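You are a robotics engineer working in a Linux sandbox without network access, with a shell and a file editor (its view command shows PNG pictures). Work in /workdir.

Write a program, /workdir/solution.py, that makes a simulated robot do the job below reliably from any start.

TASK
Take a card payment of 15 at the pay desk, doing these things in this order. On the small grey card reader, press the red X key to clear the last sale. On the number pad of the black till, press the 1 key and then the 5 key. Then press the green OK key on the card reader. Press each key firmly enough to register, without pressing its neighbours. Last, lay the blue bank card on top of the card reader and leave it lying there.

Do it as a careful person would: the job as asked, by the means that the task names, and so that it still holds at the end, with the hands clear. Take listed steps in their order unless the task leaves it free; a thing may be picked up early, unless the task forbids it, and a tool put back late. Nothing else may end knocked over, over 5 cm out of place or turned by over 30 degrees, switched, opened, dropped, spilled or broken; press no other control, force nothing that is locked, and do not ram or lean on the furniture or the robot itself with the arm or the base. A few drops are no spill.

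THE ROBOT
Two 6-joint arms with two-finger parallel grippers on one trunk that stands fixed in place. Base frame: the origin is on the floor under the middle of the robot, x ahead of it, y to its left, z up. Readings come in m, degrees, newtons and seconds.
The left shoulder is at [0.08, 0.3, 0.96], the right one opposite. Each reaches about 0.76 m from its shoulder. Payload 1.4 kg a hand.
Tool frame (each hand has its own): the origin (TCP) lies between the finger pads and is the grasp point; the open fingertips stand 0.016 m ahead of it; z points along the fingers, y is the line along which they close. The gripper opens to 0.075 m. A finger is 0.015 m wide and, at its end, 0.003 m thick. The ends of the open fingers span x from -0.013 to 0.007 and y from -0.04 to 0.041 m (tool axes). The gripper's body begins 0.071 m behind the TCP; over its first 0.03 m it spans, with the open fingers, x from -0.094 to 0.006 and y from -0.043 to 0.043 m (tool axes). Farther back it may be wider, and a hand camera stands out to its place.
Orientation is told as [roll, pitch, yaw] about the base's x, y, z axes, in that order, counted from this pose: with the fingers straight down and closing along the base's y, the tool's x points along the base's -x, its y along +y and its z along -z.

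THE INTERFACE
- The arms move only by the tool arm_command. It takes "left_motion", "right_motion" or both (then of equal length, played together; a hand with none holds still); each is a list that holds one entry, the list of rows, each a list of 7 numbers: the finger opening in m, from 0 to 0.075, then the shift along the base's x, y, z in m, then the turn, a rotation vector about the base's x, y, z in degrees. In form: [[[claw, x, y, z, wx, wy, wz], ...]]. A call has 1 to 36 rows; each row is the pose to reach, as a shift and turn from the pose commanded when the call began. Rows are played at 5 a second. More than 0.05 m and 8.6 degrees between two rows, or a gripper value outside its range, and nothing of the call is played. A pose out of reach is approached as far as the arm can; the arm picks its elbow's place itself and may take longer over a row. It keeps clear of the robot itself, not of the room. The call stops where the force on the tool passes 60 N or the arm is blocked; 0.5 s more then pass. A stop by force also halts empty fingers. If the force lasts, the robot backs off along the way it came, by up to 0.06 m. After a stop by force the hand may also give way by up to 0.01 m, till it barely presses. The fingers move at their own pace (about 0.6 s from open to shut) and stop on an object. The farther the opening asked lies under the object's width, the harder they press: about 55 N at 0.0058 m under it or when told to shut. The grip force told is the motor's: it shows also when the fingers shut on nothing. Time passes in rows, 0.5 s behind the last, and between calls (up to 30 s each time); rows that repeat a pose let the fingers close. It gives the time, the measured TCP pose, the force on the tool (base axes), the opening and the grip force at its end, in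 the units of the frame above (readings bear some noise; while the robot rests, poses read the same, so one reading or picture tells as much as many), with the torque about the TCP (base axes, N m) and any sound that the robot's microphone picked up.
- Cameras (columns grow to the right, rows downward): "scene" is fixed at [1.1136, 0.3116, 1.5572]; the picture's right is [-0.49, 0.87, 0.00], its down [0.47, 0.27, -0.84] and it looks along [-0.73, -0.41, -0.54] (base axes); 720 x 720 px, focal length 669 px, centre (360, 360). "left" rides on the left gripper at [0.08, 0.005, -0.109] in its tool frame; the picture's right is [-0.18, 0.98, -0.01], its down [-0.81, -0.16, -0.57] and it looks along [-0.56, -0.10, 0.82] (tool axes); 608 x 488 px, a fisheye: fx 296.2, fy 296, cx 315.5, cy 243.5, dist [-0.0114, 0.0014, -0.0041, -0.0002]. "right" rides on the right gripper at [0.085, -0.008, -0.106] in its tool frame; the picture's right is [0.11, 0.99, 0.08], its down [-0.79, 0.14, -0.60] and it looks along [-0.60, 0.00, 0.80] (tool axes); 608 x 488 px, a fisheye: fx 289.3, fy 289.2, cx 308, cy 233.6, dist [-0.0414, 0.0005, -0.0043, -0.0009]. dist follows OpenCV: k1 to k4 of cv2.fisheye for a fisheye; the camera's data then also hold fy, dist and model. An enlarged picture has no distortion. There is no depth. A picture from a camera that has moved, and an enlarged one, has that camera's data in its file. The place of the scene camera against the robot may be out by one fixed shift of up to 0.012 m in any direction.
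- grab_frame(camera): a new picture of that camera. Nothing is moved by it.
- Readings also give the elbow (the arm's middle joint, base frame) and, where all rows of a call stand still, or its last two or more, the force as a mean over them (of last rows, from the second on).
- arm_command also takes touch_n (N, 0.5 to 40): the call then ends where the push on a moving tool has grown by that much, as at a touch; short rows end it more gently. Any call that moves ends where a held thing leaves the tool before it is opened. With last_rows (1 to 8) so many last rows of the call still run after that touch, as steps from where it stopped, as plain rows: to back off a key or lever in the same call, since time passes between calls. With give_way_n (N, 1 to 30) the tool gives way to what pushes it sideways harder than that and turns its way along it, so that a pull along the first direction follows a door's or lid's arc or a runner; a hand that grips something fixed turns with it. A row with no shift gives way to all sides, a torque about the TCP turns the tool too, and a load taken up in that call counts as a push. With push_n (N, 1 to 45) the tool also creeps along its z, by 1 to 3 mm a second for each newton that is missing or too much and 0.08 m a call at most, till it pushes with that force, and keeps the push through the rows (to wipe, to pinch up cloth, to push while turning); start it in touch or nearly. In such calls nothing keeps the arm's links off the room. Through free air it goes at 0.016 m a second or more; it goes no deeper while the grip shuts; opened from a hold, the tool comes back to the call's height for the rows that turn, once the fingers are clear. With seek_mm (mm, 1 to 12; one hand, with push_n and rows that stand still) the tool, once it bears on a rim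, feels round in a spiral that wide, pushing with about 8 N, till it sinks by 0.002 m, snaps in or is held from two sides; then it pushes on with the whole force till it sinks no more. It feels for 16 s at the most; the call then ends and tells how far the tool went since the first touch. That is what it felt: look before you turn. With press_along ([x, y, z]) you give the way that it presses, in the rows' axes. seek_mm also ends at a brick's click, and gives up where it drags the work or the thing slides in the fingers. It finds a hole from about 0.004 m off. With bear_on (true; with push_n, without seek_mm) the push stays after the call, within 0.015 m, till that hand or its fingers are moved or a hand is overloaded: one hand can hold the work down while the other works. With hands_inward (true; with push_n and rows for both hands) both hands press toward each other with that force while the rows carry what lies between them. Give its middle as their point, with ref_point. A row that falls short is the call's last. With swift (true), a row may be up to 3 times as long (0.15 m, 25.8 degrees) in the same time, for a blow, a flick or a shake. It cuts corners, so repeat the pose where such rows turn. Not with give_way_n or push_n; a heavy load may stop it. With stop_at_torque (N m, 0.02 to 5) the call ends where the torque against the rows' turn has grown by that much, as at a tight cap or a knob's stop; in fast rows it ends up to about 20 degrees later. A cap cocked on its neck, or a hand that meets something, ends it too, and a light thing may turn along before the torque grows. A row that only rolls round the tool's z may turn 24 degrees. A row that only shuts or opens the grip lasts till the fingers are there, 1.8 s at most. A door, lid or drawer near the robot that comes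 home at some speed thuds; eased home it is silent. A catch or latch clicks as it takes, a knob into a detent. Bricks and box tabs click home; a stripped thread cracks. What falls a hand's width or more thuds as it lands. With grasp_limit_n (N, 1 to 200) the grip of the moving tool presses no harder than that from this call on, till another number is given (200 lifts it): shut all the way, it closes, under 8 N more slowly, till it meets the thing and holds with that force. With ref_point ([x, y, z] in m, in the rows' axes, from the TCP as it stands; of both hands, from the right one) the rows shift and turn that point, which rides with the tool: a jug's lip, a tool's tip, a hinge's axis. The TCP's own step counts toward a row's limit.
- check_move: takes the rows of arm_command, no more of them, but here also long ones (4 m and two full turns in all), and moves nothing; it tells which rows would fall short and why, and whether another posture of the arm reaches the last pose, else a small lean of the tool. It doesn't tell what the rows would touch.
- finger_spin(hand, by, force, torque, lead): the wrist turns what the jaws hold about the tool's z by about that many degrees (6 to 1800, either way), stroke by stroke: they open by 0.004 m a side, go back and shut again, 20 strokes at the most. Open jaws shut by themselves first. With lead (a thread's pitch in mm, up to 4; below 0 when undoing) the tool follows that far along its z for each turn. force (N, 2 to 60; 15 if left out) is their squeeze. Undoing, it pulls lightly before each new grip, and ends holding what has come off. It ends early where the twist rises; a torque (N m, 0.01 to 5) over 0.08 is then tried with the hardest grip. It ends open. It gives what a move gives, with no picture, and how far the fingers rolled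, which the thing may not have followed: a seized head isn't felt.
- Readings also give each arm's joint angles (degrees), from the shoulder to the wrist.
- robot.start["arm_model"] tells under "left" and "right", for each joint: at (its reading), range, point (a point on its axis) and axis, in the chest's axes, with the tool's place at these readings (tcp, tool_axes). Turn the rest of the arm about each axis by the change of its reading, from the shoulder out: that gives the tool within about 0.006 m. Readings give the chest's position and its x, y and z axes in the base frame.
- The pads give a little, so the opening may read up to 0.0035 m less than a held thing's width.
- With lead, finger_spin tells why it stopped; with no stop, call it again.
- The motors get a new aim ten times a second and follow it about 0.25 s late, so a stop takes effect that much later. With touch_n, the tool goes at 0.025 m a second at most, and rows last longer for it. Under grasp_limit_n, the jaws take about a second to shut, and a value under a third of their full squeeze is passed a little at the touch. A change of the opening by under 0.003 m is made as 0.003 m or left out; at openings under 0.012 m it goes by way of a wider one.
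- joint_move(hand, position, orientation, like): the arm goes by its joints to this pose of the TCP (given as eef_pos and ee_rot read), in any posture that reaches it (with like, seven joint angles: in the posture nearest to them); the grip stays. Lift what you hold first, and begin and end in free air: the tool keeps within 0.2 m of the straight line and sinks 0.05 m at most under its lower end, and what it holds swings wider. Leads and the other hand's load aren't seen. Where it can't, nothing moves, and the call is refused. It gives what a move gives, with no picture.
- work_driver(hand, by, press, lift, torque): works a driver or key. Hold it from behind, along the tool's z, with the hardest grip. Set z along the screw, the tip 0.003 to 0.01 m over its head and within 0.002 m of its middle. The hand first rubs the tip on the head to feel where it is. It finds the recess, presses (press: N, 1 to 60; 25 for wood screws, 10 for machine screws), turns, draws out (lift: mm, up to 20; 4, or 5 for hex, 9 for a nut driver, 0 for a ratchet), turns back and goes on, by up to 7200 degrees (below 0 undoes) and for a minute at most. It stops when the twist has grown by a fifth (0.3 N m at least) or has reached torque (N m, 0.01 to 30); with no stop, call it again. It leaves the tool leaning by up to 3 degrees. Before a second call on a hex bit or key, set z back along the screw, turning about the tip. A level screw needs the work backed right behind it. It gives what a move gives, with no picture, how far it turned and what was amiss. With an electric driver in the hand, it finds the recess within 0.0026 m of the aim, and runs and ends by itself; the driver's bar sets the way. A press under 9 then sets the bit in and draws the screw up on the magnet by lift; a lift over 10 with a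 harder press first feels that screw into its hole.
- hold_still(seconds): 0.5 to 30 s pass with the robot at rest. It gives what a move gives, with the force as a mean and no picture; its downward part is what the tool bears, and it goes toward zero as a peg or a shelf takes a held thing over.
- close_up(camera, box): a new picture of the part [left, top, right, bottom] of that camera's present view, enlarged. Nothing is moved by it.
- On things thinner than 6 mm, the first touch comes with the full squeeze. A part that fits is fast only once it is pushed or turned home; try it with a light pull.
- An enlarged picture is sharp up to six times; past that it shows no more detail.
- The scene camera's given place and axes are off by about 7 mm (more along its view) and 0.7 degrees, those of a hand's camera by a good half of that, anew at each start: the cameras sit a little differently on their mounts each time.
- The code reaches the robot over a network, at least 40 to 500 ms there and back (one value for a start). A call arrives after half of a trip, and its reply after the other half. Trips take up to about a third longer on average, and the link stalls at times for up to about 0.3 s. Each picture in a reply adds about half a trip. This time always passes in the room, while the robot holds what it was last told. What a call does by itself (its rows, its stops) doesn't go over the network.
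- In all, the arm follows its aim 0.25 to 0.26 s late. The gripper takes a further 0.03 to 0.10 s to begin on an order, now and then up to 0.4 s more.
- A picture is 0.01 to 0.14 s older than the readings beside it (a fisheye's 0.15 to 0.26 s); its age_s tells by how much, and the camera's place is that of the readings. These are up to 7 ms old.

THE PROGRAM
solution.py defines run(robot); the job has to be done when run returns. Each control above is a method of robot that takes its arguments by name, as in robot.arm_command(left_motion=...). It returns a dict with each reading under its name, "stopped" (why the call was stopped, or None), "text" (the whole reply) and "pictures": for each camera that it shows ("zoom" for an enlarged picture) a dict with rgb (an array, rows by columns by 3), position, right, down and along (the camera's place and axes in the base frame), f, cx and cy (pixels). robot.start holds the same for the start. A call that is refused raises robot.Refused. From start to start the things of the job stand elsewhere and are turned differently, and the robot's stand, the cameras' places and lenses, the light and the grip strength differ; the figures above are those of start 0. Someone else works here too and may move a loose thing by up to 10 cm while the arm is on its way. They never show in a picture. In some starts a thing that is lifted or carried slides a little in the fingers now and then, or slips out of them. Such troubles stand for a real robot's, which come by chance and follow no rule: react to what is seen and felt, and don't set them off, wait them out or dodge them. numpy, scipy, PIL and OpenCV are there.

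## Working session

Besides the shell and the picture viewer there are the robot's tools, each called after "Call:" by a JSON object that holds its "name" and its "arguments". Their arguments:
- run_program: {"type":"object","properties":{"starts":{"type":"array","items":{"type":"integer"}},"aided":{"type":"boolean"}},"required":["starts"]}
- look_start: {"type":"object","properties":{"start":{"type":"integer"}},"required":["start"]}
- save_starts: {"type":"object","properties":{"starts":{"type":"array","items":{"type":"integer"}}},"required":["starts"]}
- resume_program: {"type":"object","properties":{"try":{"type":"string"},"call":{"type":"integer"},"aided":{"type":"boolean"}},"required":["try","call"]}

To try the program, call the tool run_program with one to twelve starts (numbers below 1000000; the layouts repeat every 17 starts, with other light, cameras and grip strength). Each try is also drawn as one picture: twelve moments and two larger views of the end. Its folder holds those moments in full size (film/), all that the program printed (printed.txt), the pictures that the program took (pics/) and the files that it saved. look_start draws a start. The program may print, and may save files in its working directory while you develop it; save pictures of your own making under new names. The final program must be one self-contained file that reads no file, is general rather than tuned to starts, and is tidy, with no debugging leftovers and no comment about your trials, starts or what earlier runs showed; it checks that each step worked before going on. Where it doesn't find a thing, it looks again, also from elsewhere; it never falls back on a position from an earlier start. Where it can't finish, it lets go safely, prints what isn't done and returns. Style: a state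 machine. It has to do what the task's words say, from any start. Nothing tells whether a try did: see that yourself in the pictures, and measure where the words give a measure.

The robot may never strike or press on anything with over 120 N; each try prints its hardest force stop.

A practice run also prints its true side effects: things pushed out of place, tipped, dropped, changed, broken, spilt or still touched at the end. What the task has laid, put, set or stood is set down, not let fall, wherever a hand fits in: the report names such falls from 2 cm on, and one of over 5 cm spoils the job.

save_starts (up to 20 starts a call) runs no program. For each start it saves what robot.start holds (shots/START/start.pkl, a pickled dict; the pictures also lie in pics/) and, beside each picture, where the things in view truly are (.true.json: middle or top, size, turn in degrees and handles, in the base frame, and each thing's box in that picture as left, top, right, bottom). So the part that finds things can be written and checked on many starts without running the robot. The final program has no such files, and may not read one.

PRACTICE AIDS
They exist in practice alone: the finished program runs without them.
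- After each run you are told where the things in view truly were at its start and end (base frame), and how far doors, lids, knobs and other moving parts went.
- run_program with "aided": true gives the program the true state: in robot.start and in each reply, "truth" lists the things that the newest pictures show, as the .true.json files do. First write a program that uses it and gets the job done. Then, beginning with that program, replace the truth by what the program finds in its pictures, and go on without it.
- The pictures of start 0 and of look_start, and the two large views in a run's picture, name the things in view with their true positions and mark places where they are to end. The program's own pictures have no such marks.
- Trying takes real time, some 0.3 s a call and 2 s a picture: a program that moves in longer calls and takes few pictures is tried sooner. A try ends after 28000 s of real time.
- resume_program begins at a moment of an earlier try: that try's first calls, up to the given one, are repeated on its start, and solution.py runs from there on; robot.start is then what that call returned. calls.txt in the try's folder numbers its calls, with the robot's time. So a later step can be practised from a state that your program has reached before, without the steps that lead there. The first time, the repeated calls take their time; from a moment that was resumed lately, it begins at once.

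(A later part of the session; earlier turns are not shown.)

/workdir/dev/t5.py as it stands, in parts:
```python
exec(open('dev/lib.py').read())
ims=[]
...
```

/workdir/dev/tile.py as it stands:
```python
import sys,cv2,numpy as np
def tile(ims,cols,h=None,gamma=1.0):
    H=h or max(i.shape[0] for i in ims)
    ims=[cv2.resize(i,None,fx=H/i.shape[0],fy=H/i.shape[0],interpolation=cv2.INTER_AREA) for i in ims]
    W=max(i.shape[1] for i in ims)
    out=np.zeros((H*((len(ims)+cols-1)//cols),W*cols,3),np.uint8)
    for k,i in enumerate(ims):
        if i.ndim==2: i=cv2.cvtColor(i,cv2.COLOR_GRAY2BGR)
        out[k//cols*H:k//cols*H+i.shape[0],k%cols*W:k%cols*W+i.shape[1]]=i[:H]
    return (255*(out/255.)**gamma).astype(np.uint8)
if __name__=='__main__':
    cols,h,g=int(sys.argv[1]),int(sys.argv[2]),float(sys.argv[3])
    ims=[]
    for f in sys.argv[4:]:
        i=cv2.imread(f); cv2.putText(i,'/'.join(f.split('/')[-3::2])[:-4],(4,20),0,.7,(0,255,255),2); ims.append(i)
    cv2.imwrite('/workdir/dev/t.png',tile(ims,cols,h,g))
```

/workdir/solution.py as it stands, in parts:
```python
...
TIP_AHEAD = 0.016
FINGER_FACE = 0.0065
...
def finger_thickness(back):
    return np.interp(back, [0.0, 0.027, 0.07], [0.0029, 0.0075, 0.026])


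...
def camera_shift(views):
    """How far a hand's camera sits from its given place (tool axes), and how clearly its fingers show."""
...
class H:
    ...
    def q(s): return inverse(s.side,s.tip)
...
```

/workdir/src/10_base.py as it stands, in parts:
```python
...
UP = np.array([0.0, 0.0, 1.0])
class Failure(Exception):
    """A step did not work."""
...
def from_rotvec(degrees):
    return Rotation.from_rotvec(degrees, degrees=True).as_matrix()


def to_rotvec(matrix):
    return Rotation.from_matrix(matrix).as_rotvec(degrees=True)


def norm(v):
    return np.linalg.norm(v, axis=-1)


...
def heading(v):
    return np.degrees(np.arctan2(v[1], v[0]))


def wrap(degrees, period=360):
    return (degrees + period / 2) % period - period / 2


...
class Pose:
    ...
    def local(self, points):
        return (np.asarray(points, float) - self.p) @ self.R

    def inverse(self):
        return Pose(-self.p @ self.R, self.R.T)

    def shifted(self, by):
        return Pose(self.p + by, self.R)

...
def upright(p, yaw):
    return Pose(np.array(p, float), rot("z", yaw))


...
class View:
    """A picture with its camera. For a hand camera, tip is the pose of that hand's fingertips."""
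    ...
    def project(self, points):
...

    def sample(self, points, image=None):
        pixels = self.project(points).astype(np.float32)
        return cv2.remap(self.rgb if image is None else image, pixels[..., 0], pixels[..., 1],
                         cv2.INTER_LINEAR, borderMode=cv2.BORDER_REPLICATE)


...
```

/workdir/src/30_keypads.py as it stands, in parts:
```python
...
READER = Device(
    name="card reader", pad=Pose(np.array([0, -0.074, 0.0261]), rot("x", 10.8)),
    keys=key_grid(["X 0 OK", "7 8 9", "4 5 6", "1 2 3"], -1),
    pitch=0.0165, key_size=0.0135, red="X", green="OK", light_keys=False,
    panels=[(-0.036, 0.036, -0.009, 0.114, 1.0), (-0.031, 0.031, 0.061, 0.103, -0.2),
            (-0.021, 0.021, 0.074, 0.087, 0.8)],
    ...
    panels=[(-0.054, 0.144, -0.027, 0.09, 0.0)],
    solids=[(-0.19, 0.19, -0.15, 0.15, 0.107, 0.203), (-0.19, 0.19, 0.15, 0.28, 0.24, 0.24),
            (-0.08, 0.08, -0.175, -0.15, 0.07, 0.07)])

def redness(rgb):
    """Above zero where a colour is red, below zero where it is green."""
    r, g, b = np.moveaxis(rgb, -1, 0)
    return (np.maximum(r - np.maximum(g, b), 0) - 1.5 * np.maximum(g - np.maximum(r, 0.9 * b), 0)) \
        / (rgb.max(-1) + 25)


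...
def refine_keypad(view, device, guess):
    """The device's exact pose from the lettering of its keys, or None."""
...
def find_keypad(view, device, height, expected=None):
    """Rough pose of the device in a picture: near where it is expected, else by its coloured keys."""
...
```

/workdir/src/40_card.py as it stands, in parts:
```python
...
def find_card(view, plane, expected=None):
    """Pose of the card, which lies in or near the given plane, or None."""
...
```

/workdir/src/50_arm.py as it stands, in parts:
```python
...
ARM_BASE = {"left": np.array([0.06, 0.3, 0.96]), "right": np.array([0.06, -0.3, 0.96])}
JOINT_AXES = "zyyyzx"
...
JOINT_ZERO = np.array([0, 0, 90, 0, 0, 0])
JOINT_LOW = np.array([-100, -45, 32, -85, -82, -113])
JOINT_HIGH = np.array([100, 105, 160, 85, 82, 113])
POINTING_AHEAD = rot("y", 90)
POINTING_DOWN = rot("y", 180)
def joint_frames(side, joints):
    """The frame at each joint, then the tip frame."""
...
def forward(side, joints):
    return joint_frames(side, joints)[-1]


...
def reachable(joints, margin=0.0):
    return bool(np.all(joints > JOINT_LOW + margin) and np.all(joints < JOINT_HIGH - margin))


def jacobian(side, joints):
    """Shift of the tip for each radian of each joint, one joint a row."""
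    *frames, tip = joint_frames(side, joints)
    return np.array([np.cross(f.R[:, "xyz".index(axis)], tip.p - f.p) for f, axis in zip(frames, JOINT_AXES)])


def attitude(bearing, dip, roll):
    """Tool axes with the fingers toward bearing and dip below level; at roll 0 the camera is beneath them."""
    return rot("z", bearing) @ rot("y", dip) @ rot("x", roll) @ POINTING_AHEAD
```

View /workdir/dev/t.png

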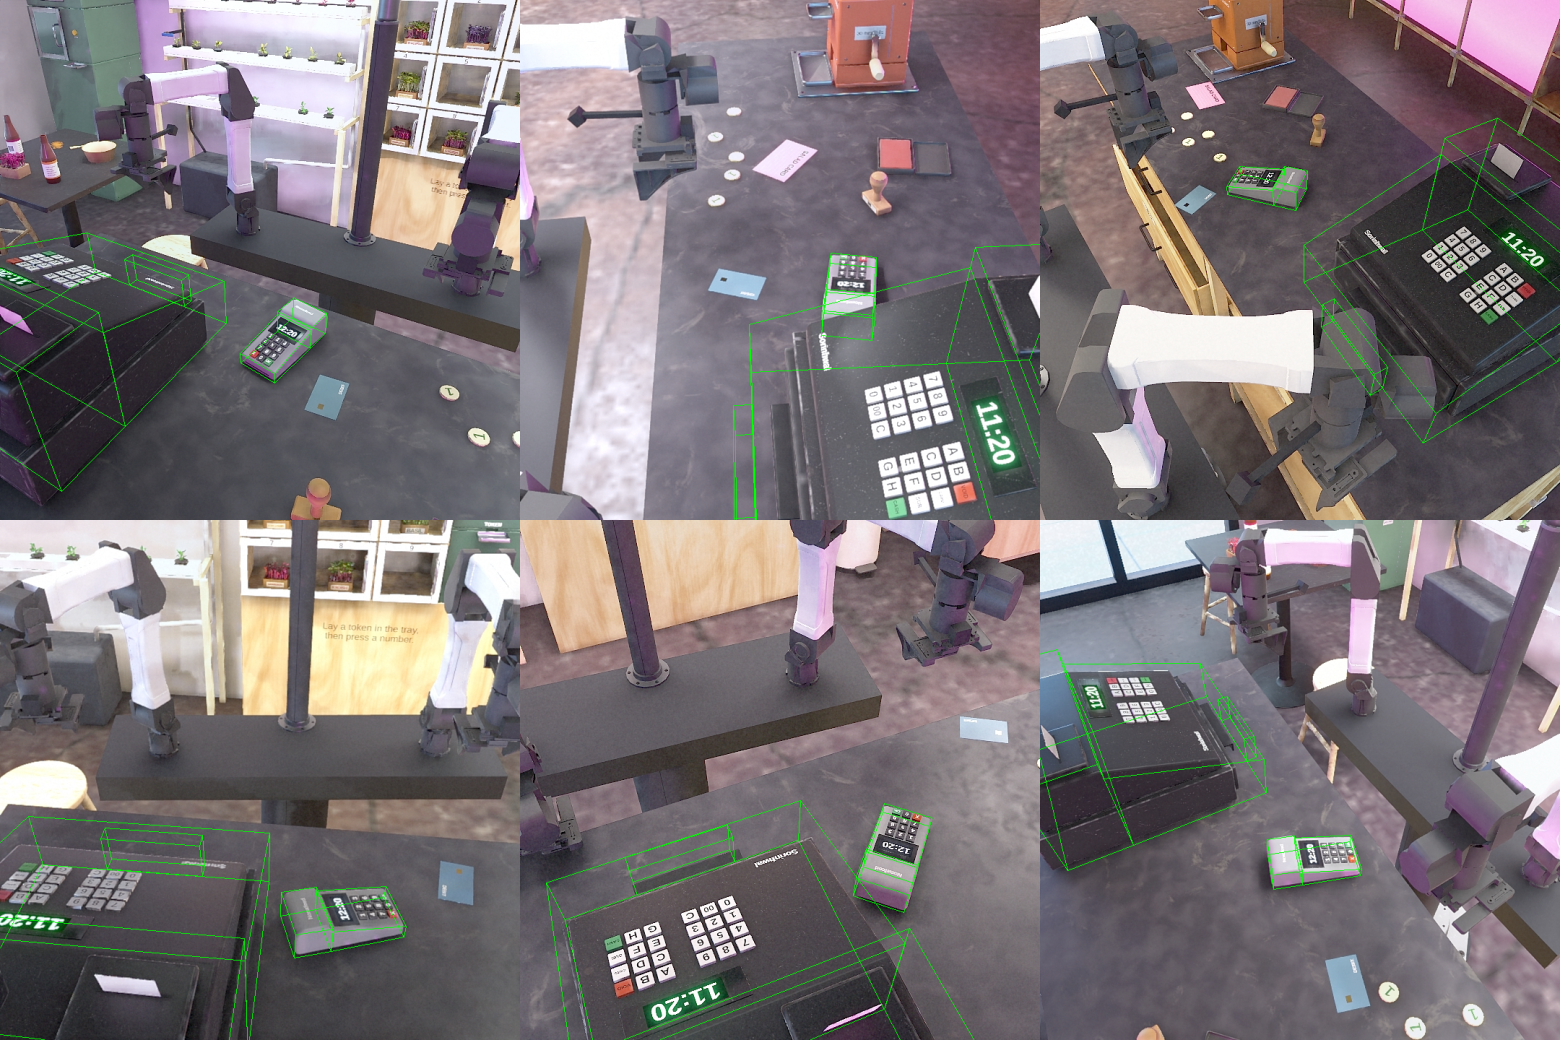

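```bash
cd /workdir && python3 - <<'E'
s=open('src/30_keypads.py').read()
a=s.index('    solids=[(-0.19');b=s.index('def redness')
s=s[:a]+'''    solids=[(-0.17, 0.17, -0.1, 0.15, 0.121, 0.201), (-0.17, 0.17, 0.15, 0.28, 0.23, 0.23),
            (-0.18, 0.18, -0.12, 0.28, 0.09, 0.09), (-0.08, 0.08, -0.15, -0.12, 0.06, 0.06)])


'''+s[b:]
open('src/30_keypads.py','w').write(s)
s=open('src/50_arm.py').read()
s=s.replace("JOINT_LOW = np.array([-100, -45, 32, -85, -82, -113])","JOINT_LOW = np.array([-100, -60, 32, -85, -82, -113])").replace("[100, 105, 160, 85","[100, 105, 168, 85")
s+='''def arm_spheres(side, joints, opening):
    """Middles and radii of spheres that cover the arm from 0.03 m behind the fingertips to the elbow."""
    frames = joint_frames(side, joints)
    hand = [(x, y * (opening / 2 + finger_thickness(back)), -back, 0)
            for back, far in ((0.03, -0.04), (0.065, -0.094)) for x in (FINGER_FACE, far) for y in (-1, 1)]
    hand += [(x, y, -0.098, 0.014) for x in (-0.004, -0.044, -0.084) for y in (-0.04, 0, 0.04)]
    hand += [(-0.044, 0, -0.14, 0.032), (-0.044, 0, -0.19, 0.038), (0.04, 0, -0.14, 0.012), (0.088, 0, -0.136, 0.02)]
    hand = np.array(hand)
    arm = [frames[3]([0.074, 0, 0.07]), frames[3].p, frames[2]([0.12, 0, 0.06]), frames[2].p]
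    return np.vstack([frames[-1](hand[:, :3]), arm]), np.r_[hand[:, 3], 0.045, 0.042, 0.035, 0.05]


'''
open('src/50_arm.py','w').write(s)
E
cat > src/60_hand.py <<'E'
# ---------------------------------------------------------------- one hand

STIFFNESS = np.array([80.0, 80.0, 80.0, 40.0, 10.0, 10.0])      # N m a radian
FRICTION_LAG = np.array([0.2, 0.7, 0.55, 0.45, 0.3, 0.3])       # degrees, until the true lag is learnt


class Hand:
    """One arm with its gripper and camera."""

    def __init__(self, robot, side):
        self.robot, self.side = robot, side
        self.readings = robot.start
        self.claw = min(self.opening, 0.075)
        self.command = inverse(side, self.read_tip)
        self.lag = np.array([-FRICTION_LAG, FRICTION_LAG])
        self.offsets = np.zeros(6)
        self.camera_shift = np.zeros(3)
        self.lens = View(robot.start["pictures"][side])
        self.lens.camera = self.read_tip.inverse() @ self.lens.camera

    def reading(self, name):
        return np.array(self.readings[f"{self.side}_{name}"], float)

    @property
    def opening(self):
        return float(self.reading("grip_width"))

    @property
    def read_tip(self):
        R = Rotation.from_euler("xyz", self.reading("ee_rot"), degrees=True).as_matrix() @ POINTING_DOWN
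        return Pose(self.reading("eef_pos") + TIP_AHEAD * R[:, 2], R)

    @property
    def joints(self):
        return inverse(self.side, self.read_tip) + self.offsets

    @property
    def tip(self):
        return forward(self.side, self.joints)

    def look(self, at=None, radius=0.0):
        """The camera's whole view, or an enlarged one of a ball round a point."""
        if at is None:
            view = View(self.robot.grab_frame(camera=self.side)["pictures"][self.side])
        else:
            box = self.lens.box_round(self.tip.local(at), radius)
            view = View(self.robot.close_up(camera=self.side, box=box)["pictures"]["zoom"])
        view.tip, view.opening = self.tip, self.opening
        view.camera = view.tip @ (self.read_tip.inverse() @ view.camera).shifted(self.camera_shift)
        return view

    def play(self, commands, claws=None, **options):
        """Play rows of joint commands. Returns what the robot told."""
        claws = [self.claw] * len(commands) if claws is None else claws
        told, tcp = "", [0, 0, -TIP_AHEAD]
        for first in range(0, len(commands), 36):
            part = commands[first:first + 36]
            start, *poses = [forward(self.side, joints) for joints in (self.command, *part)]
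            rows = [np.r_[claw, pose(tcp) - start(tcp), to_rotvec(pose.R @ start.R.T)].tolist()
                    for pose, claw in zip(poses, claws[first:])]
            self.readings = self.robot.arm_command(**{f"{self.side}_motion": [rows]}, **options)
            self.command, self.claw = part[-1], rows[-1][0]
            told += self.readings["text"]
            DEBUG['told'](self)
            if self.readings["stopped"]:
                self.command = inverse(self.side, self.read_tip)
                raise Failure(f"the {self.side} arm was stopped: {self.readings['stopped']}")
        return told

    def steps(self, start, end, speed):
        """Rows from one set of joint angles to the next, at a speed of the fingertips in m/s."""
        change = np.abs(end - start)
        a, b, c = (forward(self.side, joints) for joints in (start, (start + end) / 2, end))
        way = 2 * max(norm(b.p - a.p), norm(c.p - b.p))
        turn = change[0] + abs((end - start)[1:4].sum()) + change[4] + change[5]
        count = max(way / (0.2 * speed), turn / min(70 * speed, 8.0), change.max() / 8.0, 1)
        return list(np.linspace(start, end, int(np.ceil(count)) + 1)[1:])

    def lead(self, start, end):
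        """How far the commands have to lead the joints on this move to make up for their friction."""
        share = np.clip(0.5 + (end - start) / 0.6, 0, 1)
        return (1 - share) * self.lag[0] + share * self.lag[1]

    def push(self, joints, force):
        """How far the commands have to lead the joints for the fingertips to press with this force."""
        return np.degrees(jacobian(self.side, joints) @ force / STIFFNESS)

    def follow(self, path, speed, force=None):
        """Go through joint angles, in free air or pressing with a force."""
        commands, last = [self.command], self.joints
        for joints in path:
            command = joints - self.offsets + self.lead(last, joints)
            if force is not None:
                command += self.push(joints, force)
            commands += self.steps(commands[-1], command, speed)
            change, last = joints - last, joints
        told = self.play(commands[1:] + commands[-1:])
        if force is None:
            lag = np.clip(self.command + self.offsets - self.joints, -3 * FRICTION_LAG, 3 * FRICTION_LAG)
            self.lag += 0.25 * np.array([change < -0.25, change > 0.25]) * (lag - self.lag)
        return told

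    def line(self, start, goal):
        """Joint angles along the straight line between two poses."""
        turn = to_rotvec(goal.R @ start.R.T)
        count = int(np.ceil(max(norm(goal.p - start.p) / 0.015, norm(turn) / 6, 1)))
        path = [inverse(self.side, Pose(start.p + share * (goal.p - start.p), from_rotvec(share * turn) @ start.R))
                for share in np.arange(1, count + 1) / count]
        if not reachable(path[-1] - self.offsets, -3):
            raise Failure(f"the {self.side} arm cannot reach the place")
        return path

    def move(self, goal, speed=0.06, force=None):
        return self.follow(self.line(self.tip, goal), speed, force)


E
python3 - <<'E'
s=open('/workdir/src/10_base.py').read()
s=s.replace('''    def sample(self, points, image=None):''','''    def box_round(self, point, radius):
        """The square part of the picture that holds a ball round a point."""
        half = np.clip(self.focal[0] * np.arctan2(radius, norm(point - self.camera.p)), 50, 190)
        middle = np.clip(self.project(point), half, self.size - half)
        return [int(round(value)) for value in (*(middle - half), *(middle + half))]

    def sample(self, points, image=None):''')
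open('/workdir/src/10_base.py','w').write(s)
E
cat > dev/dbg.py <<'E'
import pickle
np.set_printoptions(precision=1,suppress=True,linewidth=190)
def _told(h):
    t=[l for l in h.readings['text'].split('\n') if l.strip() and not l.startswith(('left','right','chest','time'))]
    if t: print('   told:',t)
DEBUG={'told':_told}
def truth(r):
    T=DEBUG.setdefault('T',{});T.update({o['name']:o for o in r.get('truth',[])});return T
def true_reader(T): r=T['card reader'];return upright(np.array(r['centre'])-[0,0,.0265],r['yaw'])
def true_card(T): r=T['bank card'];return upright(np.array(r['centre'])+[0,0,.0004],r['yaw'])
E
cat > dev/x3.py <<'E'
def run(robot):
    T=truth(robot.start);h=Hand(robot,'left');side='left'
    h.move(Pose(np.r_[h.tip.p[:2],1.0],attitude(0,86,0)),.15)
    h.claw=.06;h.move(Pose(np.array([.21,.3,1.0]),attitude(0,86,0)),.15)
    h.camera_shift,c=camera_shift([h.look(h.tip.p,.065)]);print(h.camera_shift*1e3,c)
    h.claw=0;rng=np.random.default_rng(1);D=[]
    card=true_card(T);reader=true_reader(T)
    if robot.start['left_eef_pos'][0]>.31 and abs(card.p[0]-.565)<.01:
        for x,y,dip,b in ((.31,.3,40,0),(.31,.3,35,0),(.28,.3,45,0),(.28,.3,50,0),(.31,.15,35,-30),(.31,.1,28,-35),(.31,.15,35,0),(.35,.3,35,0)):
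            g=Pose(np.array([x,y,.9]),attitude(b,dip,90));q=inverse(side,g);a=forward(side,h.command);t=[0,0,-.016]
            print((x,y,dip,b),q,robot.check_move(left_motion=[[np.r_[.03,g(t)-a(t),to_rotvec(g.R@a.R.T)].tolist()]])['text'][:200])
    for name,obj in(('card',card),('reader',reader)):
        n=0
        for roll in np.linspace(-100,100,11)*(1 if name=='card' else -1):
            for k in range(200):
                p=obj.p+UP*(.075 if name=='card' else .095)+np.r_[rng.uniform(-.02,.02,2),0]
                dip=rng.uniform(25,80);R=attitude(heading(p-ARM_BASE[side])+rng.uniform(-35,35),dip,roll);g=Pose(p-R[:,2]*.02,R);q=inverse(side,g)
                c,r=arm_spheres(side,q,0)
                if reachable(q) and q[2]>42 and (c[:,2]-r).min()>card.p[2]+.075 and c[:,1].min()>reader.p[1]-.06 and norm(h.lens.project(g.local(obj.p))-[304,200])<170: break
            else: continue
            h.follow([h.joints-[0,4,0,0,0,0],q-[0,4,0,0,0,0],q],.15);e=(h.tip.p-g.p)*1e3
            v=h.look(obj.p,.1)
            if name=='card': s=find_card(v,upright(card.p,0))
            else:
                s=find_keypad(v,READER,.9,reader);s=s and refine_keypad(v,READER,s)
            print(name,q,'track',e,s is not None)
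            if s is not None:
                if abs(wrap(s.yaw-obj.yaw))>90: s=s@upright([0,0,0],180)
                D.append((name,h.joints,h.lead(q,q)*0+h.command,s.p,s.R,obj.p,obj.R))
    print(h.lag*10)
    pickle.dump(D,open('D.pkl','wb'))
E
cat src/[1-6]0*.py dev/dbg.py dev/x3.py > solution.py
```

```text
(no output)
```

Call:
{"name": "run_program", "arguments": {"starts": [0,3,7,9], "aided": true}}

```text
start 0: the program ran to its end; ended at 84 s after 55 calls; force stops 0; side effects: none; picture: runs/010_start0/film.png
truly, at the start (base frame, m): card reader cancel key middle [0.557, -0.003, 0.924], slid to -0.0 (shut 0.0, open 0.002); till one key middle [0.65, -0.27, 1.061], slid to -0.0 (shut 0.0, open 0.002); till five key middle [0.672, -0.295, 1.068], slid to -0.0 (shut 0.0, open 0.002); card reader enter key middle [0.563, 0.029, 0.924], slid to -0.0 (shut 0.0, open 0.002); bank card middle [0.565, 0.144, 0.9], turned -175.0 degrees; card reader middle [0.488, 0.027, 0.926], turned 79.0 degrees; salad token middle [0.461, 0.325, 0.902], turned -66.0 degrees; salad token middle [0.532, 0.382, 0.902], turned -169.0 degrees; salad token middle [0.506, 0.444, 0.902], turned -104.0 degrees; salad token middle [0.506, 0.517, 0.902], turned -148.0 degrees; card reader five key middle [0.528, 0.019, 0.93], slid to -0.0 (shut 0.0, open 0.002); salad token middle [0.428, 0.629, 0.902], turned -131.0 degrees; till cash key middle [0.623, -0.414, 1.053], slid to -0.0 (shut 0.0, open 0.002); index card middle [0.603, 0.526, 0.901], turned -46.0 degrees
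truly, at the end (base frame, m): card reader cancel key middle [0.557, -0.003, 0.924], slid to -0.0 (shut 0.0, open 0.002); till one key middle [0.65, -0.27, 1.061], slid to -0.0 (shut 0.0, open 0.002); till five key middle [0.672, -0.295, 1.068], slid to -0.0 (shut 0.0, open 0.002); card reader enter key middle [0.563, 0.029, 0.924], slid to -0.0 (shut 0.0, open 0.002); bank card middle [0.565, 0.144, 0.9], turned -175.0 degrees; card reader middle [0.488, 0.027, 0.926], turned 79.0 degrees; card reader five key middle [0.528, 0.019, 0.93], slid to -0.0 (shut 0.0, open 0.002); salad token middle [0.461, 0.325, 0.902], turned -66.0 degrees; rubber stamp middle [0.769, 0.209, 0.939], turned -80.0 degrees; salad token middle [0.532, 0.382, 0.902], turned -169.0 degrees; till cash key middle [0.623, -0.414, 1.053], slid to -0.0 (shut 0.0, open 0.002); grow kit middle [0.496, 0.051, 0.617], turned -139.0 degrees; salad token middle [0.506, 0.444, 0.902], turned -104.0 degrees; till cash drawer middle [0.674, -0.296, 0.936], slid to 0.0 (shut 0.0, open 0.3); grow kit middle [0.52, -0.083, 0.617], turned -69.0 degrees
truly, parts that move: card reader cancel key slides from 0 (shut) to 2 (open) mm: -0 at the start, -0 to -0 on the way, -0 at the end; till one key slides from 0 (shut) to 2 (open) mm: -0 at the start, -0 to -0 on the way, -0 at the end; till five key slides from 0 (shut) to 2 (open) mm: -0 at the start, -0 to -0 on the way, -0 at the end; card reader enter key slides from 0 (shut) to 2 (open) mm: -0 at the start, -0 to -0 on the way, -0 at the end; card reader five key slides from 0 (shut) to 2 (open) mm: -0 at the start, -0 to -0 on the way, -0 at the end; till cash key slides from 0 (shut) to 2 (open) mm: -0 at the start, -0 to -0 on the way, -0 at the end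; till cash drawer slides from 0 (shut) to 300 (open) mm: 0 at the start, 0 to 0 on the way, 0 at the end
[-5.9  6.7  4. ] 0.76150316
(0.31, 0.3, 40, 0) [-21.7 -49.1 168.   13.1  16.5  75.6] every row is in reach
(0.31, 0.3, 35, 0) [-23.6 -53.4 172.8   8.   19.2  75.9] every row is in reach
(0.28, 0.3, 45, 0) [-25.8 -56.3 165.2  29.1  17.9  71.1] every row is in reach
(0.28, 0.3, 50, 0) [-23.2 -50.6 161.   31.9  14.6  71.9] every row is in reach
(0.31, 0.15, 35, -30) [-49.  -32.9 168.5  -9.1  15.5  78.8] every row is in reach
(0.31, 0.1, 28, -35) [-57.1 -17.6 170.  -32.5  19.4  79.2] every row is in reach
(0.31, 0.15, 35, 0) [-62.6  -9.1 150.6   5.2  46.6  42.1] every row is in reach
(0.35, 0.3, 35, 0) [-17.4 -34.2 169.   -8.5  14.2  79.8] every row is in reach
card [-11.3  40.   47.3  73.6  -4.2 -87.9] track [ 1.8  1.9 -1.8] True
card [-14.1  40.2  47.4  68.8  -0.9 -77.9] track [-0.3  0.5 -1.5] True
card [ -9.4  13.9  99.   19.2  -7.5 -53.3] track [-1.1 -0.6 -1.7] False
card [ -8.1  14.8  99.6  14.9 -21.2 -23.5] track [-2.2  0.3 -4.5] False
card [-22.6  34.5  58.9  54.8  22.7 -52. ] track [1.5 0.8 2.4] False
card [-13.   37.2  53.5  55.5 -10.4  15.1] track [ 0.3 -0.7  2.4] True
card [-12.1  25.9  71.6  49.8 -17.6  45.2] track [-0.3 -0.6 -2.2] True
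card [-13.7  20.9  81.2  43.5 -21.3  68. ] track [-1.3  0.4 -3.1] True
card [-16.9  28.   69.4  51.2  -8.2  73.1] track [0.3 1.1 1.6] False
card [-26.4  31.7  67.8  46.8  16.1  57.4] track [0.6 0.1 0.6] True
card [-26.1  31.7  64.3  59.8  13.3  72.9] track [-1.  -1.   1.5] True
reader [-36.8   3.7 119.5   0.3   4.6  97. ] track [-0.9  1.1 -5.6] True
reader [-29.1  24.6  71.2  56.8 -18.5 111.5] track [-0.3 -0.   0.7] True
reader [-38.4   9.5 101.9  18.1  -1.4  61.1] track [-1.2  1.3 -3.1] True
reader [-31.6  27.1  66.1  53.8 -12.5  58.3] track [ 1.  -0.6 -1.1] True
reader [-25.1  19.5  84.6  31.4 -27.9  45.5] track [-0.1  0.8 -3.4] False
reader [-29.2  38.9  42.1  75.3 -12.5  26.2] track [ 0.2  0.1 -1.6] True
reader [-30.8  35.4  49.4  66.9  -2.6 -15.2] track [-0.4  1.   0. ] True
reader [-20.8  11.8 102.8  11.1 -27.9 -21.4] track [-1.   0.1 -5.4] False
reader [-29.8   9.  100.2  22.9   1.1 -61. ] track [-0.4  0.9 -3.4] False
reader [-27.7  36.4  48.4  74.5   5.6 -94.5] track [ 1.  -1.9  2.3] True
reader [-24.6  22.8  73.3  57.   -2.8 -94.6] track [-1.6  1.1  0.5] True
[[-2.  -5.5 -5.5 -3.9 -3.  -3. ]
 [ 2.   4.7  4.7  3.3  3.   3. ]]

start 3: the program ran to its end; ended at 98 s after 47 calls; force stops 0; side effects: none; picture: runs/010_start3/film.png
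truly, at the start (base frame, m): card reader cancel key middle [0.54, 0.241, 0.916], slid to -0.0 (shut 0.0, open 0.002); till one key middle [0.644, -0.281, 1.052], slid to -0.0 (shut 0.0, open 0.002); till five key middle [0.665, -0.307, 1.06], slid to -0.0 (shut 0.0, open 0.002); card reader enter key middle [0.514, 0.22, 0.916], slid to -0.0 (shut 0.0, open 0.002); bank card middle [0.416, 0.238, 0.892], turned 22.0 degrees; card reader middle [0.572, 0.172, 0.918], turned -142.0 degrees; salad token middle [0.536, 0.341, 0.894], turned -69.0 degrees; salad token middle [0.499, 0.444, 0.894], turned -65.0 degrees; card reader five key middle [0.547, 0.205, 0.922], slid to -0.0 (shut 0.0, open 0.002); salad token middle [0.478, 0.52, 0.894], turned 167.0 degrees; salad token middle [0.557, 0.446, 0.894], turned 171.0 degrees; till cash key middle [0.61, -0.423, 1.045], slid to -0.0 (shut 0.0, open 0.002); salad token middle [0.549, 0.555, 0.894], turned -69.0 degrees; till void key middle [0.679, -0.428, 1.067], slid to -0.0 (shut 0.0, open 0.002)
truly, at the end (base frame, m): card reader cancel key middle [0.54, 0.241, 0.916], slid to -0.0 (shut 0.0, open 0.002); till one key middle [0.644, -0.281, 1.052], slid to -0.0 (shut 0.0, open 0.002); till five key middle [0.665, -0.307, 1.06], slid to -0.0 (shut 0.0, open 0.002); card reader enter key middle [0.514, 0.22, 0.916], slid to -0.0 (shut 0.0, open 0.002); bank card middle [0.416, 0.238, 0.892], turned 22.0 degrees; card reader middle [0.572, 0.172, 0.918], turned -142.0 degrees; card reader five key middle [0.547, 0.205, 0.922], slid to -0.0 (shut 0.0, open 0.002); salad token middle [0.536, 0.341, 0.894], turned -69.0 degrees; rubber stamp middle [0.784, 0.269, 0.93], turned -137.0 degrees; salad token middle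 [0.557, 0.446, 0.894], turned 171.0 degrees; salad token middle [0.499, 0.444, 0.894], turned -65.0 degrees; salad token middle [0.478, 0.52, 0.894], turned 167.0 degrees; salad token middle [0.549, 0.555, 0.894], turned -69.0 degrees; till cash key middle [0.61, -0.423, 1.045], slid to -0.0 (shut 0.0, open 0.002); ink pad middle [0.828, 0.45, 0.899], turned -143.0 degrees; grow kit middle [0.507, 0.036, 0.607], turned -72.0 degrees
truly, parts that move: card reader cancel key slides from 0 (shut) to 2 (open) mm: -0 at the start, -0 to -0 on the way, -0 at the end; till one key slides from 0 (shut) to 2 (open) mm: -0 at the start, -0 to -0 on the way, -0 at the end; till five key slides from 0 (shut) to 2 (open) mm: -0 at the start, -0 to -0 on the way, -0 at the end; card reader enter key slides from 0 (shut) to 2 (open) mm: -0 at the start, -0 to -0 on the way, -0 at the end; card reader five key slides from 0 (shut) to 2 (open) mm: -0 at the start, -0 to -0 on the way, -0 at the end; till cash key slides from 0 (shut) to 2 (open) mm: -0 at the start, -0 to -0 on the way, -0 at the end; till void key slides from 0 (shut) to 2 (open) mm: -0 at the start, -0 to -0 on the way, -0 at the end
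[ 4.5  1.2 -6.8] 0.7022565
card [ -0.4  -1.4 104.7  57.9  -5.5 -84.3] track [ 0.5  0.2 -2.1] True
card [ -4.9  -1.7 105.5  52.7  -2.  -75.3] track [1.1 0.2 0.8] True
card [  3.6 -22.4 134.3  20.8 -11.2 -49.8] track [ 1.2 -0.8 -0.4] True
card [  6.4 -21.1 134.8  17.8 -26.8 -18.3] track [-0.8 -0.2 -3.5] True
card [-18.7  -4.4 109.9  43.8  24.2 -54.7] track [-0.4 -0.8 -0.5] True
card [ -3.9  -2.6 107.3  41.7 -11.2  16.4] track [-1.  -1.4 -0.8] True
card [ -1.5 -10.9 115.1  43.7 -18.8  47.2] track [ 0.6 -0.2  0.2] True
card [-19.3   3.2 100.3  51.7  19.7   3.9] track [ 0.4  0.4 -1. ] True
card [ -4.1 -18.7 125.1  40.  -22.5  89.9] track [-1.  -0.3 -0.3] True
card [-10.3 -12.2 118.8  41.7  -7.5  92. ] track [-0.2  0.2  0.4] True
card [-26.2  -6.7 118.3  36.6  19.9  71.3] track [-0.7 -0.7 -1.4] True
reader [-16.   27.5  66.4  62.9  -2.4 105.5] track [ 0.9 -0.9  2.1] True
reader [-18.4   5.7 123.  -12.2   1.4  79.3] track [ 0.4  1.2 -1. ] True
reader [-11.5   7.8 111.6   4.7 -18.7  72.2] track [ 0.2 -0.9 -0.3] True
reader [-17.2   7.4 108.9   7.3   4.6  37. ] track [-1.8 -0.3 -1.5] True
reader [ -7.4  14.9  92.1  27.8 -23.7  41.7] track [-0.8 -1.1 -0.4] True
reader [-16.9   9.8 102.4  13.4   2.9  -2.1] track [-0.5  1.  -1.4] True
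reader [-15.7   6.7 111.    2.6   6.5 -23.8] track [-0.9 -1.2 -1.6] True
reader [ -3.6  23.7  80.5  34.2 -29.  -11.4] track [-0.  -1.9 -3.5] True
reader [ -4.3  11.5 106.    7.3 -14.1 -50.4] track [-1.7  0.2  0. ] True
reader [ -7.    9.5 108.2  10.2 -12.2 -70.7] track [-0.4  0.8 -2.9] True
reader [  3.8  27.2  80.4  37.1 -34.3 -61.5] track [ 0.7 -2.1  0.7] True
[[-2.  -5.9 -5.5 -3.6 -3.  -3.1]
 [ 2.   5.1  4.8  4.2  3.   3. ]]

start 7: the program ran to its end; ended at 82 s after 47 calls; force stops 0; side effects: none; picture: runs/010_start7/film.png
truly, at the start (base frame, m): card reader cancel key middle [0.629, 0.269, 0.923], slid to -0.0 (shut 0.0, open 0.002); till one key middle [0.636, -0.299, 1.06], slid to -0.0 (shut 0.0, open 0.002); till five key middle [0.657, -0.325, 1.067], slid to -0.0 (shut 0.0, open 0.002); card reader enter key middle [0.605, 0.291, 0.923], slid to -0.0 (shut 0.0, open 0.002); bank card middle [0.437, 0.247, 0.899], turned -177.0 degrees; card reader middle [0.568, 0.225, 0.925], turned 138.0 degrees; salad token middle [0.423, 0.386, 0.901], turned -6.0 degrees; salad token middle [0.414, 0.471, 0.901], turned -70.0 degrees; salad token middle [0.509, 0.385, 0.901], turned -154.0 degrees; card reader five key middle [0.595, 0.256, 0.93], slid to -0.0 (shut 0.0, open 0.002); salad token middle [0.545, 0.506, 0.901], turned -107.0 degrees; till cash key middle [0.605, -0.442, 1.053], slid to -0.0 (shut 0.0, open 0.002); salad token middle [0.507, 0.607, 0.901], turned -97.0 degrees; till void key middle [0.673, -0.446, 1.074], slid to -0.0 (shut 0.0, open 0.002)
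truly, at the end (base frame, m): card reader cancel key middle [0.629, 0.269, 0.923], slid to -0.0 (shut 0.0, open 0.002); till one key middle [0.636, -0.299, 1.06], slid to -0.0 (shut 0.0, open 0.002); till five key middle [0.657, -0.325, 1.067], slid to -0.0 (shut 0.0, open 0.002); card reader enter key middle [0.605, 0.291, 0.923], slid to -0.0 (shut 0.0, open 0.002); bank card middle [0.437, 0.247, 0.899], turned -177.0 degrees; card reader middle [0.568, 0.225, 0.925], turned 138.0 degrees; card reader five key middle [0.595, 0.256, 0.93], slid to -0.0 (shut 0.0, open 0.002); salad token middle [0.509, 0.385, 0.901], turned -154.0 degrees; salad token middle [0.423, 0.386, 0.901], turned -6.0 degrees; ink pad middle [0.76, 0.426, 0.907], turned -76.0 degrees; salad token middle [0.545, 0.506, 0.901], turned -107.0 degrees; salad token middle [0.414, 0.471, 0.901], turned -70.0 degrees; rubber stamp middle [0.822, 0.169, 0.938], turned -45.0 degrees; till cash key middle [0.605, -0.442, 1.053], slid to -0.0 (shut 0.0, open 0.002); salad token middle [0.507, 0.607, 0.901], turned -97.0 degrees; index card middle [0.612, 0.628, 0.9], turned -83.0 degrees
truly, parts that move: card reader cancel key slides from 0 (shut) to 2 (open) mm: -0 at the start, -0 to -0 on the way, -0 at the end; till one key slides from 0 (shut) to 2 (open) mm: -0 at the start, -0 to -0 on the way, -0 at the end; till five key slides from 0 (shut) to 2 (open) mm: -0 at the start, -0 to -0 on the way, -0 at the end; card reader enter key slides from 0 (shut) to 2 (open) mm: -0 at the start, -0 to -0 on the way, -0 at the end; card reader five key slides from 0 (shut) to 2 (open) mm: -0 at the start, -0 to -0 on the way, -0 at the end; till cash key slides from 0 (shut) to 2 (open) mm: -0 at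 the start, -0 to -0 on the way, -0 at the end; till void key slides from 0 (shut) to 2 (open) mm: -0 at the start, -0 to -0 on the way, -0 at the end
[ 7.3  0.6 -2.2] 0.79336596
card [  0.9   2.8  99.   59.5  -5.3 -84.9] track [-1.8  1.2 -1.2] True
card [  6.3 -19.4 133.2  19.  -11.8 -69.3] track [ 1.7  0.7 -2. ] False
card [  9.9 -16.5 132.2  16.2 -27.9 -37.2] track [-0.5  0.2 -1.8] False
card [  2.8   2.5 101.8  43.  -14.  -19.4] track [ 0.2 -0.  -1.8] False
card [  4.8  -2.5 105.9  45.9 -21.1  11.3] track [-0.6  0.  -1.2] True
card [-12.    4.8  95.9  52.8  17.3 -30.9] track [-1.5  0.9 -0.8] False
card [ -0.5  -8.6 112.9  42.5 -23.4  51.3] track [-1.5 -1.5 -3.9] True
card [ -6.6  -2.3 105.5  45.5  -8.5  53.6] track [-0.9  1.5 -2.6] True
card [  4.4 -23.  136.5  19.5 -31.6  86. ] track [-1.   0.4 -3.1] False
card [-12.6  11.   87.7  64.5   1.4  75.2] track [-0.3  0.1 -3.9] True
card [-15.4 -22.1 145.4   0.2   7.6  95. ] track [-0.1  0.   0.1] True
reader [ -5.5   2.5 121.7  -0.1 -18.9 112.4] track [-0.6 -0.9 -0.7] True
reader [ -3.4   5.1 108.1  21.  -22.4 100.3] track [-0.3 -0.  -1.8] False
reader [ -4.6   9.6  99.7  26.6 -24.4  83.1] track [-0.5  0.5 -1.6] False
reader [ -5.3  33.7  54.1  65.5 -17.5  70.7] track [0.2 1.2 4.3] True
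reader [ -6.8   7.2 105.9  10.9  -7.4  24.9] track [-1.5  0.4 -3.2] False
reader [ -8.4   7.2 102.7  17.3  -6.5   4.9] track [-0.3  1.9 -2.1] False
reader [  4.1  24.   75.8  42.2 -31.   13.4] track [-0.6 -1.2 -2.3] False
reader [ -1.5  11.  103.8   8.4 -12.9 -31.7] track [-1.1  0.2 -4.3] False
reader [  5.4  26.4  72.   47.6 -26.3 -26.6] track [-0.9 -1.2 -2.4] False
reader [  8.5  20.5  95.7  13.8 -35.7 -53.9] track [-1.8 -0.8 -2.5] False
reader [ 10.7  22.8  92.1  22.4 -40.4 -64.9] track [-1.5 -1.1 -1. ] True
[[-2.  -5.2 -5.5 -4.  -3.  -3. ]
 [ 2.   7.   4.7  3.7  3.   3. ]]

start 9: the program ran to its end; ended at 87 s after 47 calls; force stops 0; side effects: none; picture: runs/010_start9/film.png
truly, at the start (base frame, m): card reader cancel key middle [0.581, 0.11, 0.922], slid to -0.0 (shut 0.0, open 0.002); till one key middle [0.647, -0.261, 1.059], slid to -0.0 (shut 0.0, open 0.002); till five key middle [0.667, -0.287, 1.066], slid to -0.0 (shut 0.0, open 0.002); card reader enter key middle [0.549, 0.102, 0.922], slid to -0.0 (shut 0.0, open 0.002); bank card middle [0.497, 0.232, 0.898], turned -16.0 degrees; card reader middle [0.582, 0.034, 0.924], turned -167.0 degrees; salad token middle [0.479, 0.426, 0.9], turned -75.0 degrees; salad token middle [0.563, 0.447, 0.9], turned -146.0 degrees; salad token middle [0.565, 0.507, 0.9], turned -1.0 degrees; card reader five key middle [0.573, 0.074, 0.928], slid to -0.0 (shut 0.0, open 0.002); salad token middle [0.523, 0.573, 0.9], turned 166.0 degrees; till cash key middle [0.607, -0.401, 1.051], slid to -0.0 (shut 0.0, open 0.002); index card middle [0.666, 0.444, 0.899], turned -129.0 degrees; salad token middle [0.563, 0.625, 0.9], turned 88.0 degrees; till void key middle [0.675, -0.409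, 1.073], slid to -0.0 (shut 0.0, open 0.002)
truly, at the end (base frame, m): card reader cancel key middle [0.581, 0.11, 0.922], slid to -0.0 (shut 0.0, open 0.002); till one key middle [0.647, -0.261, 1.059], slid to -0.0 (shut 0.0, open 0.002); till five key middle [0.667, -0.287, 1.066], slid to -0.0 (shut 0.0, open 0.002); card reader enter key middle [0.549, 0.102, 0.922], slid to -0.0 (shut 0.0, open 0.002); bank card middle [0.497, 0.232, 0.898], turned -16.0 degrees; card reader middle [0.582, 0.034, 0.924], turned -167.0 degrees; card reader five key middle [0.573, 0.074, 0.928], slid to -0.0 (shut 0.0, open 0.002); till cash drawer middle [0.669, -0.289, 0.934], slid to 0.0 (shut 0.0, open 0.3); till cash key middle [0.607, -0.401, 1.051], slid to -0.0 (shut 0.0, open 0.002); rubber stamp middle [0.895, 0.226, 0.937], turned -141.0 degrees; salad token middle [0.479, 0.426, 0.9], turned -75.0 degrees; grow kit middle [0.554, 0.093, 0.612], turned -41.0 degrees; salad token middle [0.563, 0.447, 0.9], turned -146.0 degrees; index card middle [0.666, 0.444, 0.899], turned -129.0 degrees; grow kit middle [0.526, -0.125, 0.612], turned -117.0 degrees; till void key middle [0.675, -0.409, 1.073], slid to -0.0 (shut 0.0, open 0.002)
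truly, parts that move: card reader cancel key slides from 0 (shut) to 2 (open) mm: -0 at the start, -0 to -0 on the way, -0 at the end; till one key slides from 0 (shut) to 2 (open) mm: -0 at the start, -0 to -0 on the way, -0 at the end; till five key slides from 0 (shut) to 2 (open) mm: -0 at the start, -0 to -0 on the way, -0 at the end; card reader enter key slides from 0 (shut) to 2 (open) mm: -0 at the start, -0 to -0 on the way, -0 at the end; card reader five key slides from 0 (shut) to 2 (open) mm: -0 at the start, -0 to -0 on the way, -0 at the end; till cash key slides from 0 (shut) to 2 (open) mm: -0 at the start, -0 to -0 on the way, -0 at the end; till void key slides from 0 (shut) to 2 (open) mm: -0 at the start, -0 to -0 on the way, -0 at the end; till cash drawer slides from 0 (shut) to 300 (open) mm: 0 at the start, 0 to 0 on the way, 0 at the end
[ 4.7 -3.3 -3.4] 0.7474057
card [ -1.4  16.3  83.4  61.5  -4.7 -86.4] track [-1.9  0.4 -4. ] True
card [ -5.1  16.   84.2  56.3  -1.4 -76.8] track [ 1.   0.9 -1.5] True
card [  1.2  -4.1 119.1  17.3  -8.9 -52. ] track [ 0.8 -0.7 -0.2] True
card [  3.2  -3.4 120.   13.5 -23.4 -21.5] track [-1.4  0.2 -3.4] False
card [-15.8  13.   89.9  45.8  23.3 -53.1] track [ 0.1 -0.4  1.4] True
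card [ -4.1  15.1  86.2  44.9 -10.8  15.6] track [0.2 1.5 2.9] True
card [ -2.3   6.6  97.   44.  -18.   46. ] track [ 0.5 -0.9 -0.6] True
card [-16.3  21.   77.2  56.2  18.7   6.1] track [ 0.   0.3 -0.2] True
card [ -4.5  -0.9 109.2  37.6 -21.6  88.5] track [ 0.5 -0.7 -2.2] True
card [ -9.    5.5 100.8  42.1  -7.8  92.5] track [-1.   0.  -1.3] True
card [-21.5   9.9 100.   37.2  17.9  74.6] track [-0.5  0.4 -1.8] True
reader [-30.3  20.4  99.4   3.6   3.5  97.7] track [-0.   0.8  3.1] True
reader [-27.1  42.6  45.1  59.1 -12.   97.6] track [-1.3  0.1  1.4] True
reader [-22.3  32.5  69.7  32.4 -26.1  83.5] track [-0.1 -0.4 -1.8] True
reader [-23.7  22.4  90.   11.2 -20.9  53.3] track [ 0.3  1.5 -5. ] True
reader [-31.3  31.2  67.3  34.1   6.4  14.2] track [ 0.7  1.2 -1.1] True
reader [-20.3  28.3  74.3  29.2 -26.   21.4] track [-1.3 -0.7 -4. ] True
reader [-29.2  30.4  68.9  34.2  16.4 -35. ] track [-1.1  1.1 -4. ] False
reader [-28.4  19.   94.1  10.1  15.7 -50.1] track [-0.8 -2.4 -4.4] False
reader [-22.6  34.   63.5  38.6  -3.  -56.9] track [ 0.4 -0.8 -2.4] True
reader [-18.6  18.3 105.8  -7.2 -10.3 -74.8] track [-1.6 -1.1  0.1] False
reader [-14.3  26.4  91.    9.2 -27.  -81.4] track [-0.5 -0.8 -2.2] True
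[[-2.  -6.  -5.5 -4.1 -3.  -3. ]
 [ 2.   5.1  6.3  2.8  3.   3. ]]
```

```bash
cd /workdir && cat > dev/t6.py <<'E'
exec(open('dev/lib.py').read())
def grav(q):
    fr=joint_frames('left',q);ms=[(fr[1]([0,0,.13]),1.4),(fr[2]([.12,0,.05]),1.0),(fr[3]([.07,0,.05]),.47),(fr[4]([.04,0,0]),.4),(fr[6]([-.04,0,-.12]),.7)]
    return np.array([sum(np.cross(p-f.p,[0,0,-9.8*m])@f.R[:,'xyz'.index(a)] for k,(p,m) in enumerate(ms) if k+1>=j) for j,(f,a) in enumerate(zip(fr,JOINT_AXES))])
for n in(0,3,7,9):
    D=pickle.load(open(f'runs/010_start{n}/D.pkl','rb'))
    for name,mask in(('const',[1]*6+[0]*3+[0]*6),('const+flex',[1]*6+[1]*3+[0]*6),('+cam',[1]*6+[1]*3+[1]*3+[0]*3),('+shift',[1]*15)):
        mask=np.array(mask)
        def errs(x):
            x=x*mask;E=[]
            for nm,q,c,sp,sR,op,oR in D:
                loc=forward('left',q).inverse()@Pose(sp,sR);d=x[:6].copy();d[1:4]+=x[6:9]*grav(q)[1:4]/[8,5,2]
                w=forward('left',q+d)@Pose(x[12:15]/1e3,from_rotvec(x[9:12]))@loc
                E.append(np.r_[(w.p-op)*1e3,to_rotvec(w.R@oR.T)])
            return np.array(E)
        x=least_squares(lambda x:np.r_[(errs(x)/[1,1,1,.5,.5,.5]).ravel(),x/3],np.zeros(15),loss='soft_l1').x
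        if name=='const': print(n,'raw mean',errs(x*0).mean(0),'std',errs(x*0).std(0))
        print('  ',name,x[mask>0],'rms',np.sqrt((errs(x)**2).mean(0)),'max',np.abs(errs(x)).max(0))
E
python3 dev/t6.py; ls runs/010_start7/pics | head -4; cd runs; python3 ../dev/tile.py 5 300 0.8 $(ls 010_start0/pics/*zoom*.png | sed -n '4p;5p;6p;10p;17p;20p;21p') $(ls 010_start7/pics/*zoom*.png | sed -n '3p;4p;5p;7p;10p;14p;17p;19p;21p') $(ls 010_start9/pics/*zoom*.png | sed -n '5p;19p;20p;22p')
```

```text
0 raw mean [  6.  -12.8   8.8  -3.6  -3.6  -0.1] std [ 4.1 12.5 12.3  7.9  0.4  1.2]
   const [ 0.5  3.  -3.9  4.8  0.5  0.9] rms [ 2.1 12.4 13.1  8.2  0.7  1.1] max [ 6.1 46.  49.  29.5  1.8  3.8]
   const+flex [ 0.5  6.3 -5.6  4.7  0.4  1.1 -2.1  0.5  1.6] rms [ 1.9 12.3 13.4  8.3  0.4  1.1] max [ 5.8 45.9 51.7 29.3  0.7  4. ]
   +cam [ 0.5  6.2 -5.9  4.6  0.3  0.9 -2.   0.6  2.3 -0.3 -0.1  0.2] rms [ 2.  12.4 13.2  8.3  0.4  1.1] max [ 6.1 46.2 51.3 29.5  0.7  4.2]
   +shift [ 0.6  6.5 -6.   4.7  0.3  0.7 -2.   0.7  1.6 -0.3 -0.   0.5 -0.8  0.2 -1.7] rms [ 1.9 12.4 13.2  8.3  0.3  1.1] max [ 6.3 46.  51.2 29.4  0.6  4.1]
3 raw mean [ 0.8 -2.2  1.  -2.8  0.6  3.7] std [2.8 3.  1.8 1.1 1.2 0.8]
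   const [-0.1  0.1 -0.1  0.5 -0.6  4.9] rms [0.6 1.  0.5 0.6 0.3 0.4] max [1.8 2.5 1.2 1.2 0.6 1. ]
   const+flex [-0.1  0.1 -0.1  0.2 -0.6  4.9 -0.  -0.   0.5] rms [0.5 0.9 0.5 0.6 0.3 0.4] max [1.4 2.4 1.1 1.2 0.7 1. ]
   +cam [-0.1 -0.1 -0.   0.1 -0.6  4.7  0.1  0.1  0.2 -0.2  0.5  0.2] rms [0.5 1.1 0.5 0.4 0.3 0.2] max [1.1 2.7 1.3 0.9 0.6 0.6]
   +shift [-0.1 -0.5 -0.7  0.2 -0.7  3.3  0.2  0.8  0.2 -0.2  0.6  1.6 -0.7  1.1  1.1] rms [0.4 0.9 0.5 0.4 0.3 0.2] max [1.  2.5 1.2 0.9 0.7 0.5]
7 raw mean [ 6.4 -0.9 15.1 -0.2 -4.8  1.1] std [4.6 3.3 5.3 1.1 0.3 0.3]
   const [ 0.3  4.1 -3.4  4.3 -0.6  1.1] rms [1.2 2.7 5.2 0.5 0.4 0.4] max [2.9 4.4 9.5 1.1 0.9 0.7]
   const+flex [ 0.3  6.2 -3.8  4.4 -0.6  1.2 -2.3  0.   0.3] rms [1.5 2.7 1.3 0.5 0.9 0.4] max [3.7 4.6 2.8 1.1 1.6 0.7]
   +cam [ 0.4  6.2 -4.   4.4 -0.9  0.9 -2.2  0.2  0.5 -0.3  0.4  0.4] rms [1.6 2.6 1.2 0.3 0.9 0.3] max [3.3 4.4 2.6 0.5 1.6 0.6]
   +shift [ 0.8  4.2 -6.5  4.6 -1.   1.1 -1.4  2.   2.8 -0.4  0.4  0.5  0.7  0.7  9. ] rms [1.5 0.9 1.2 0.4 0.9 0.3] max [2.7 1.8 2.6 0.6 1.7 0.6]
9 raw mean [ 0.1 -0.4 -0.5 -0.8  0.9  1.6] std [1.1 1.3 1.  0.4 0.5 0.3]
   const [-0.1 -0.2  0.3 -0.2 -0.3  1.9] rms [0.7 1.  1.3 0.3 0.4 0.2] max [1.8 2.8 2.  0.6 0.7 0.5]
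   const+flex [-0.1 -1.4 -0.  -0.7 -0.3  1.9  0.7  0.6  0.1] rms [0.7 1.  0.6 0.3 0.2 0.2] max [2.1 2.8 1.8 0.6 0.4 0.5]
   +cam [-0.1 -1.3 -0.  -0.6 -0.3  1.4  0.7  0.6  0.1 -0.  -0.1  0.6] rms [0.7 0.9 0.5 0.4 0.2 0.2] max [1.8 2.6 1.5 0.7 0.4 0.5]
   +shift [ 0.  -1.6 -0.7 -0.6 -0.4  1.1  0.8  1.3 -0.2 -0.   0.1  0.9 -1.2  0.3  0.4] rms [0.7 0.6 0.4 0.2 0.2 0.2] max [1.9 1.7 0.9 0.5 0.5 0.4]
000_left.json
000_left.png
000_right.json
000_right.png
```

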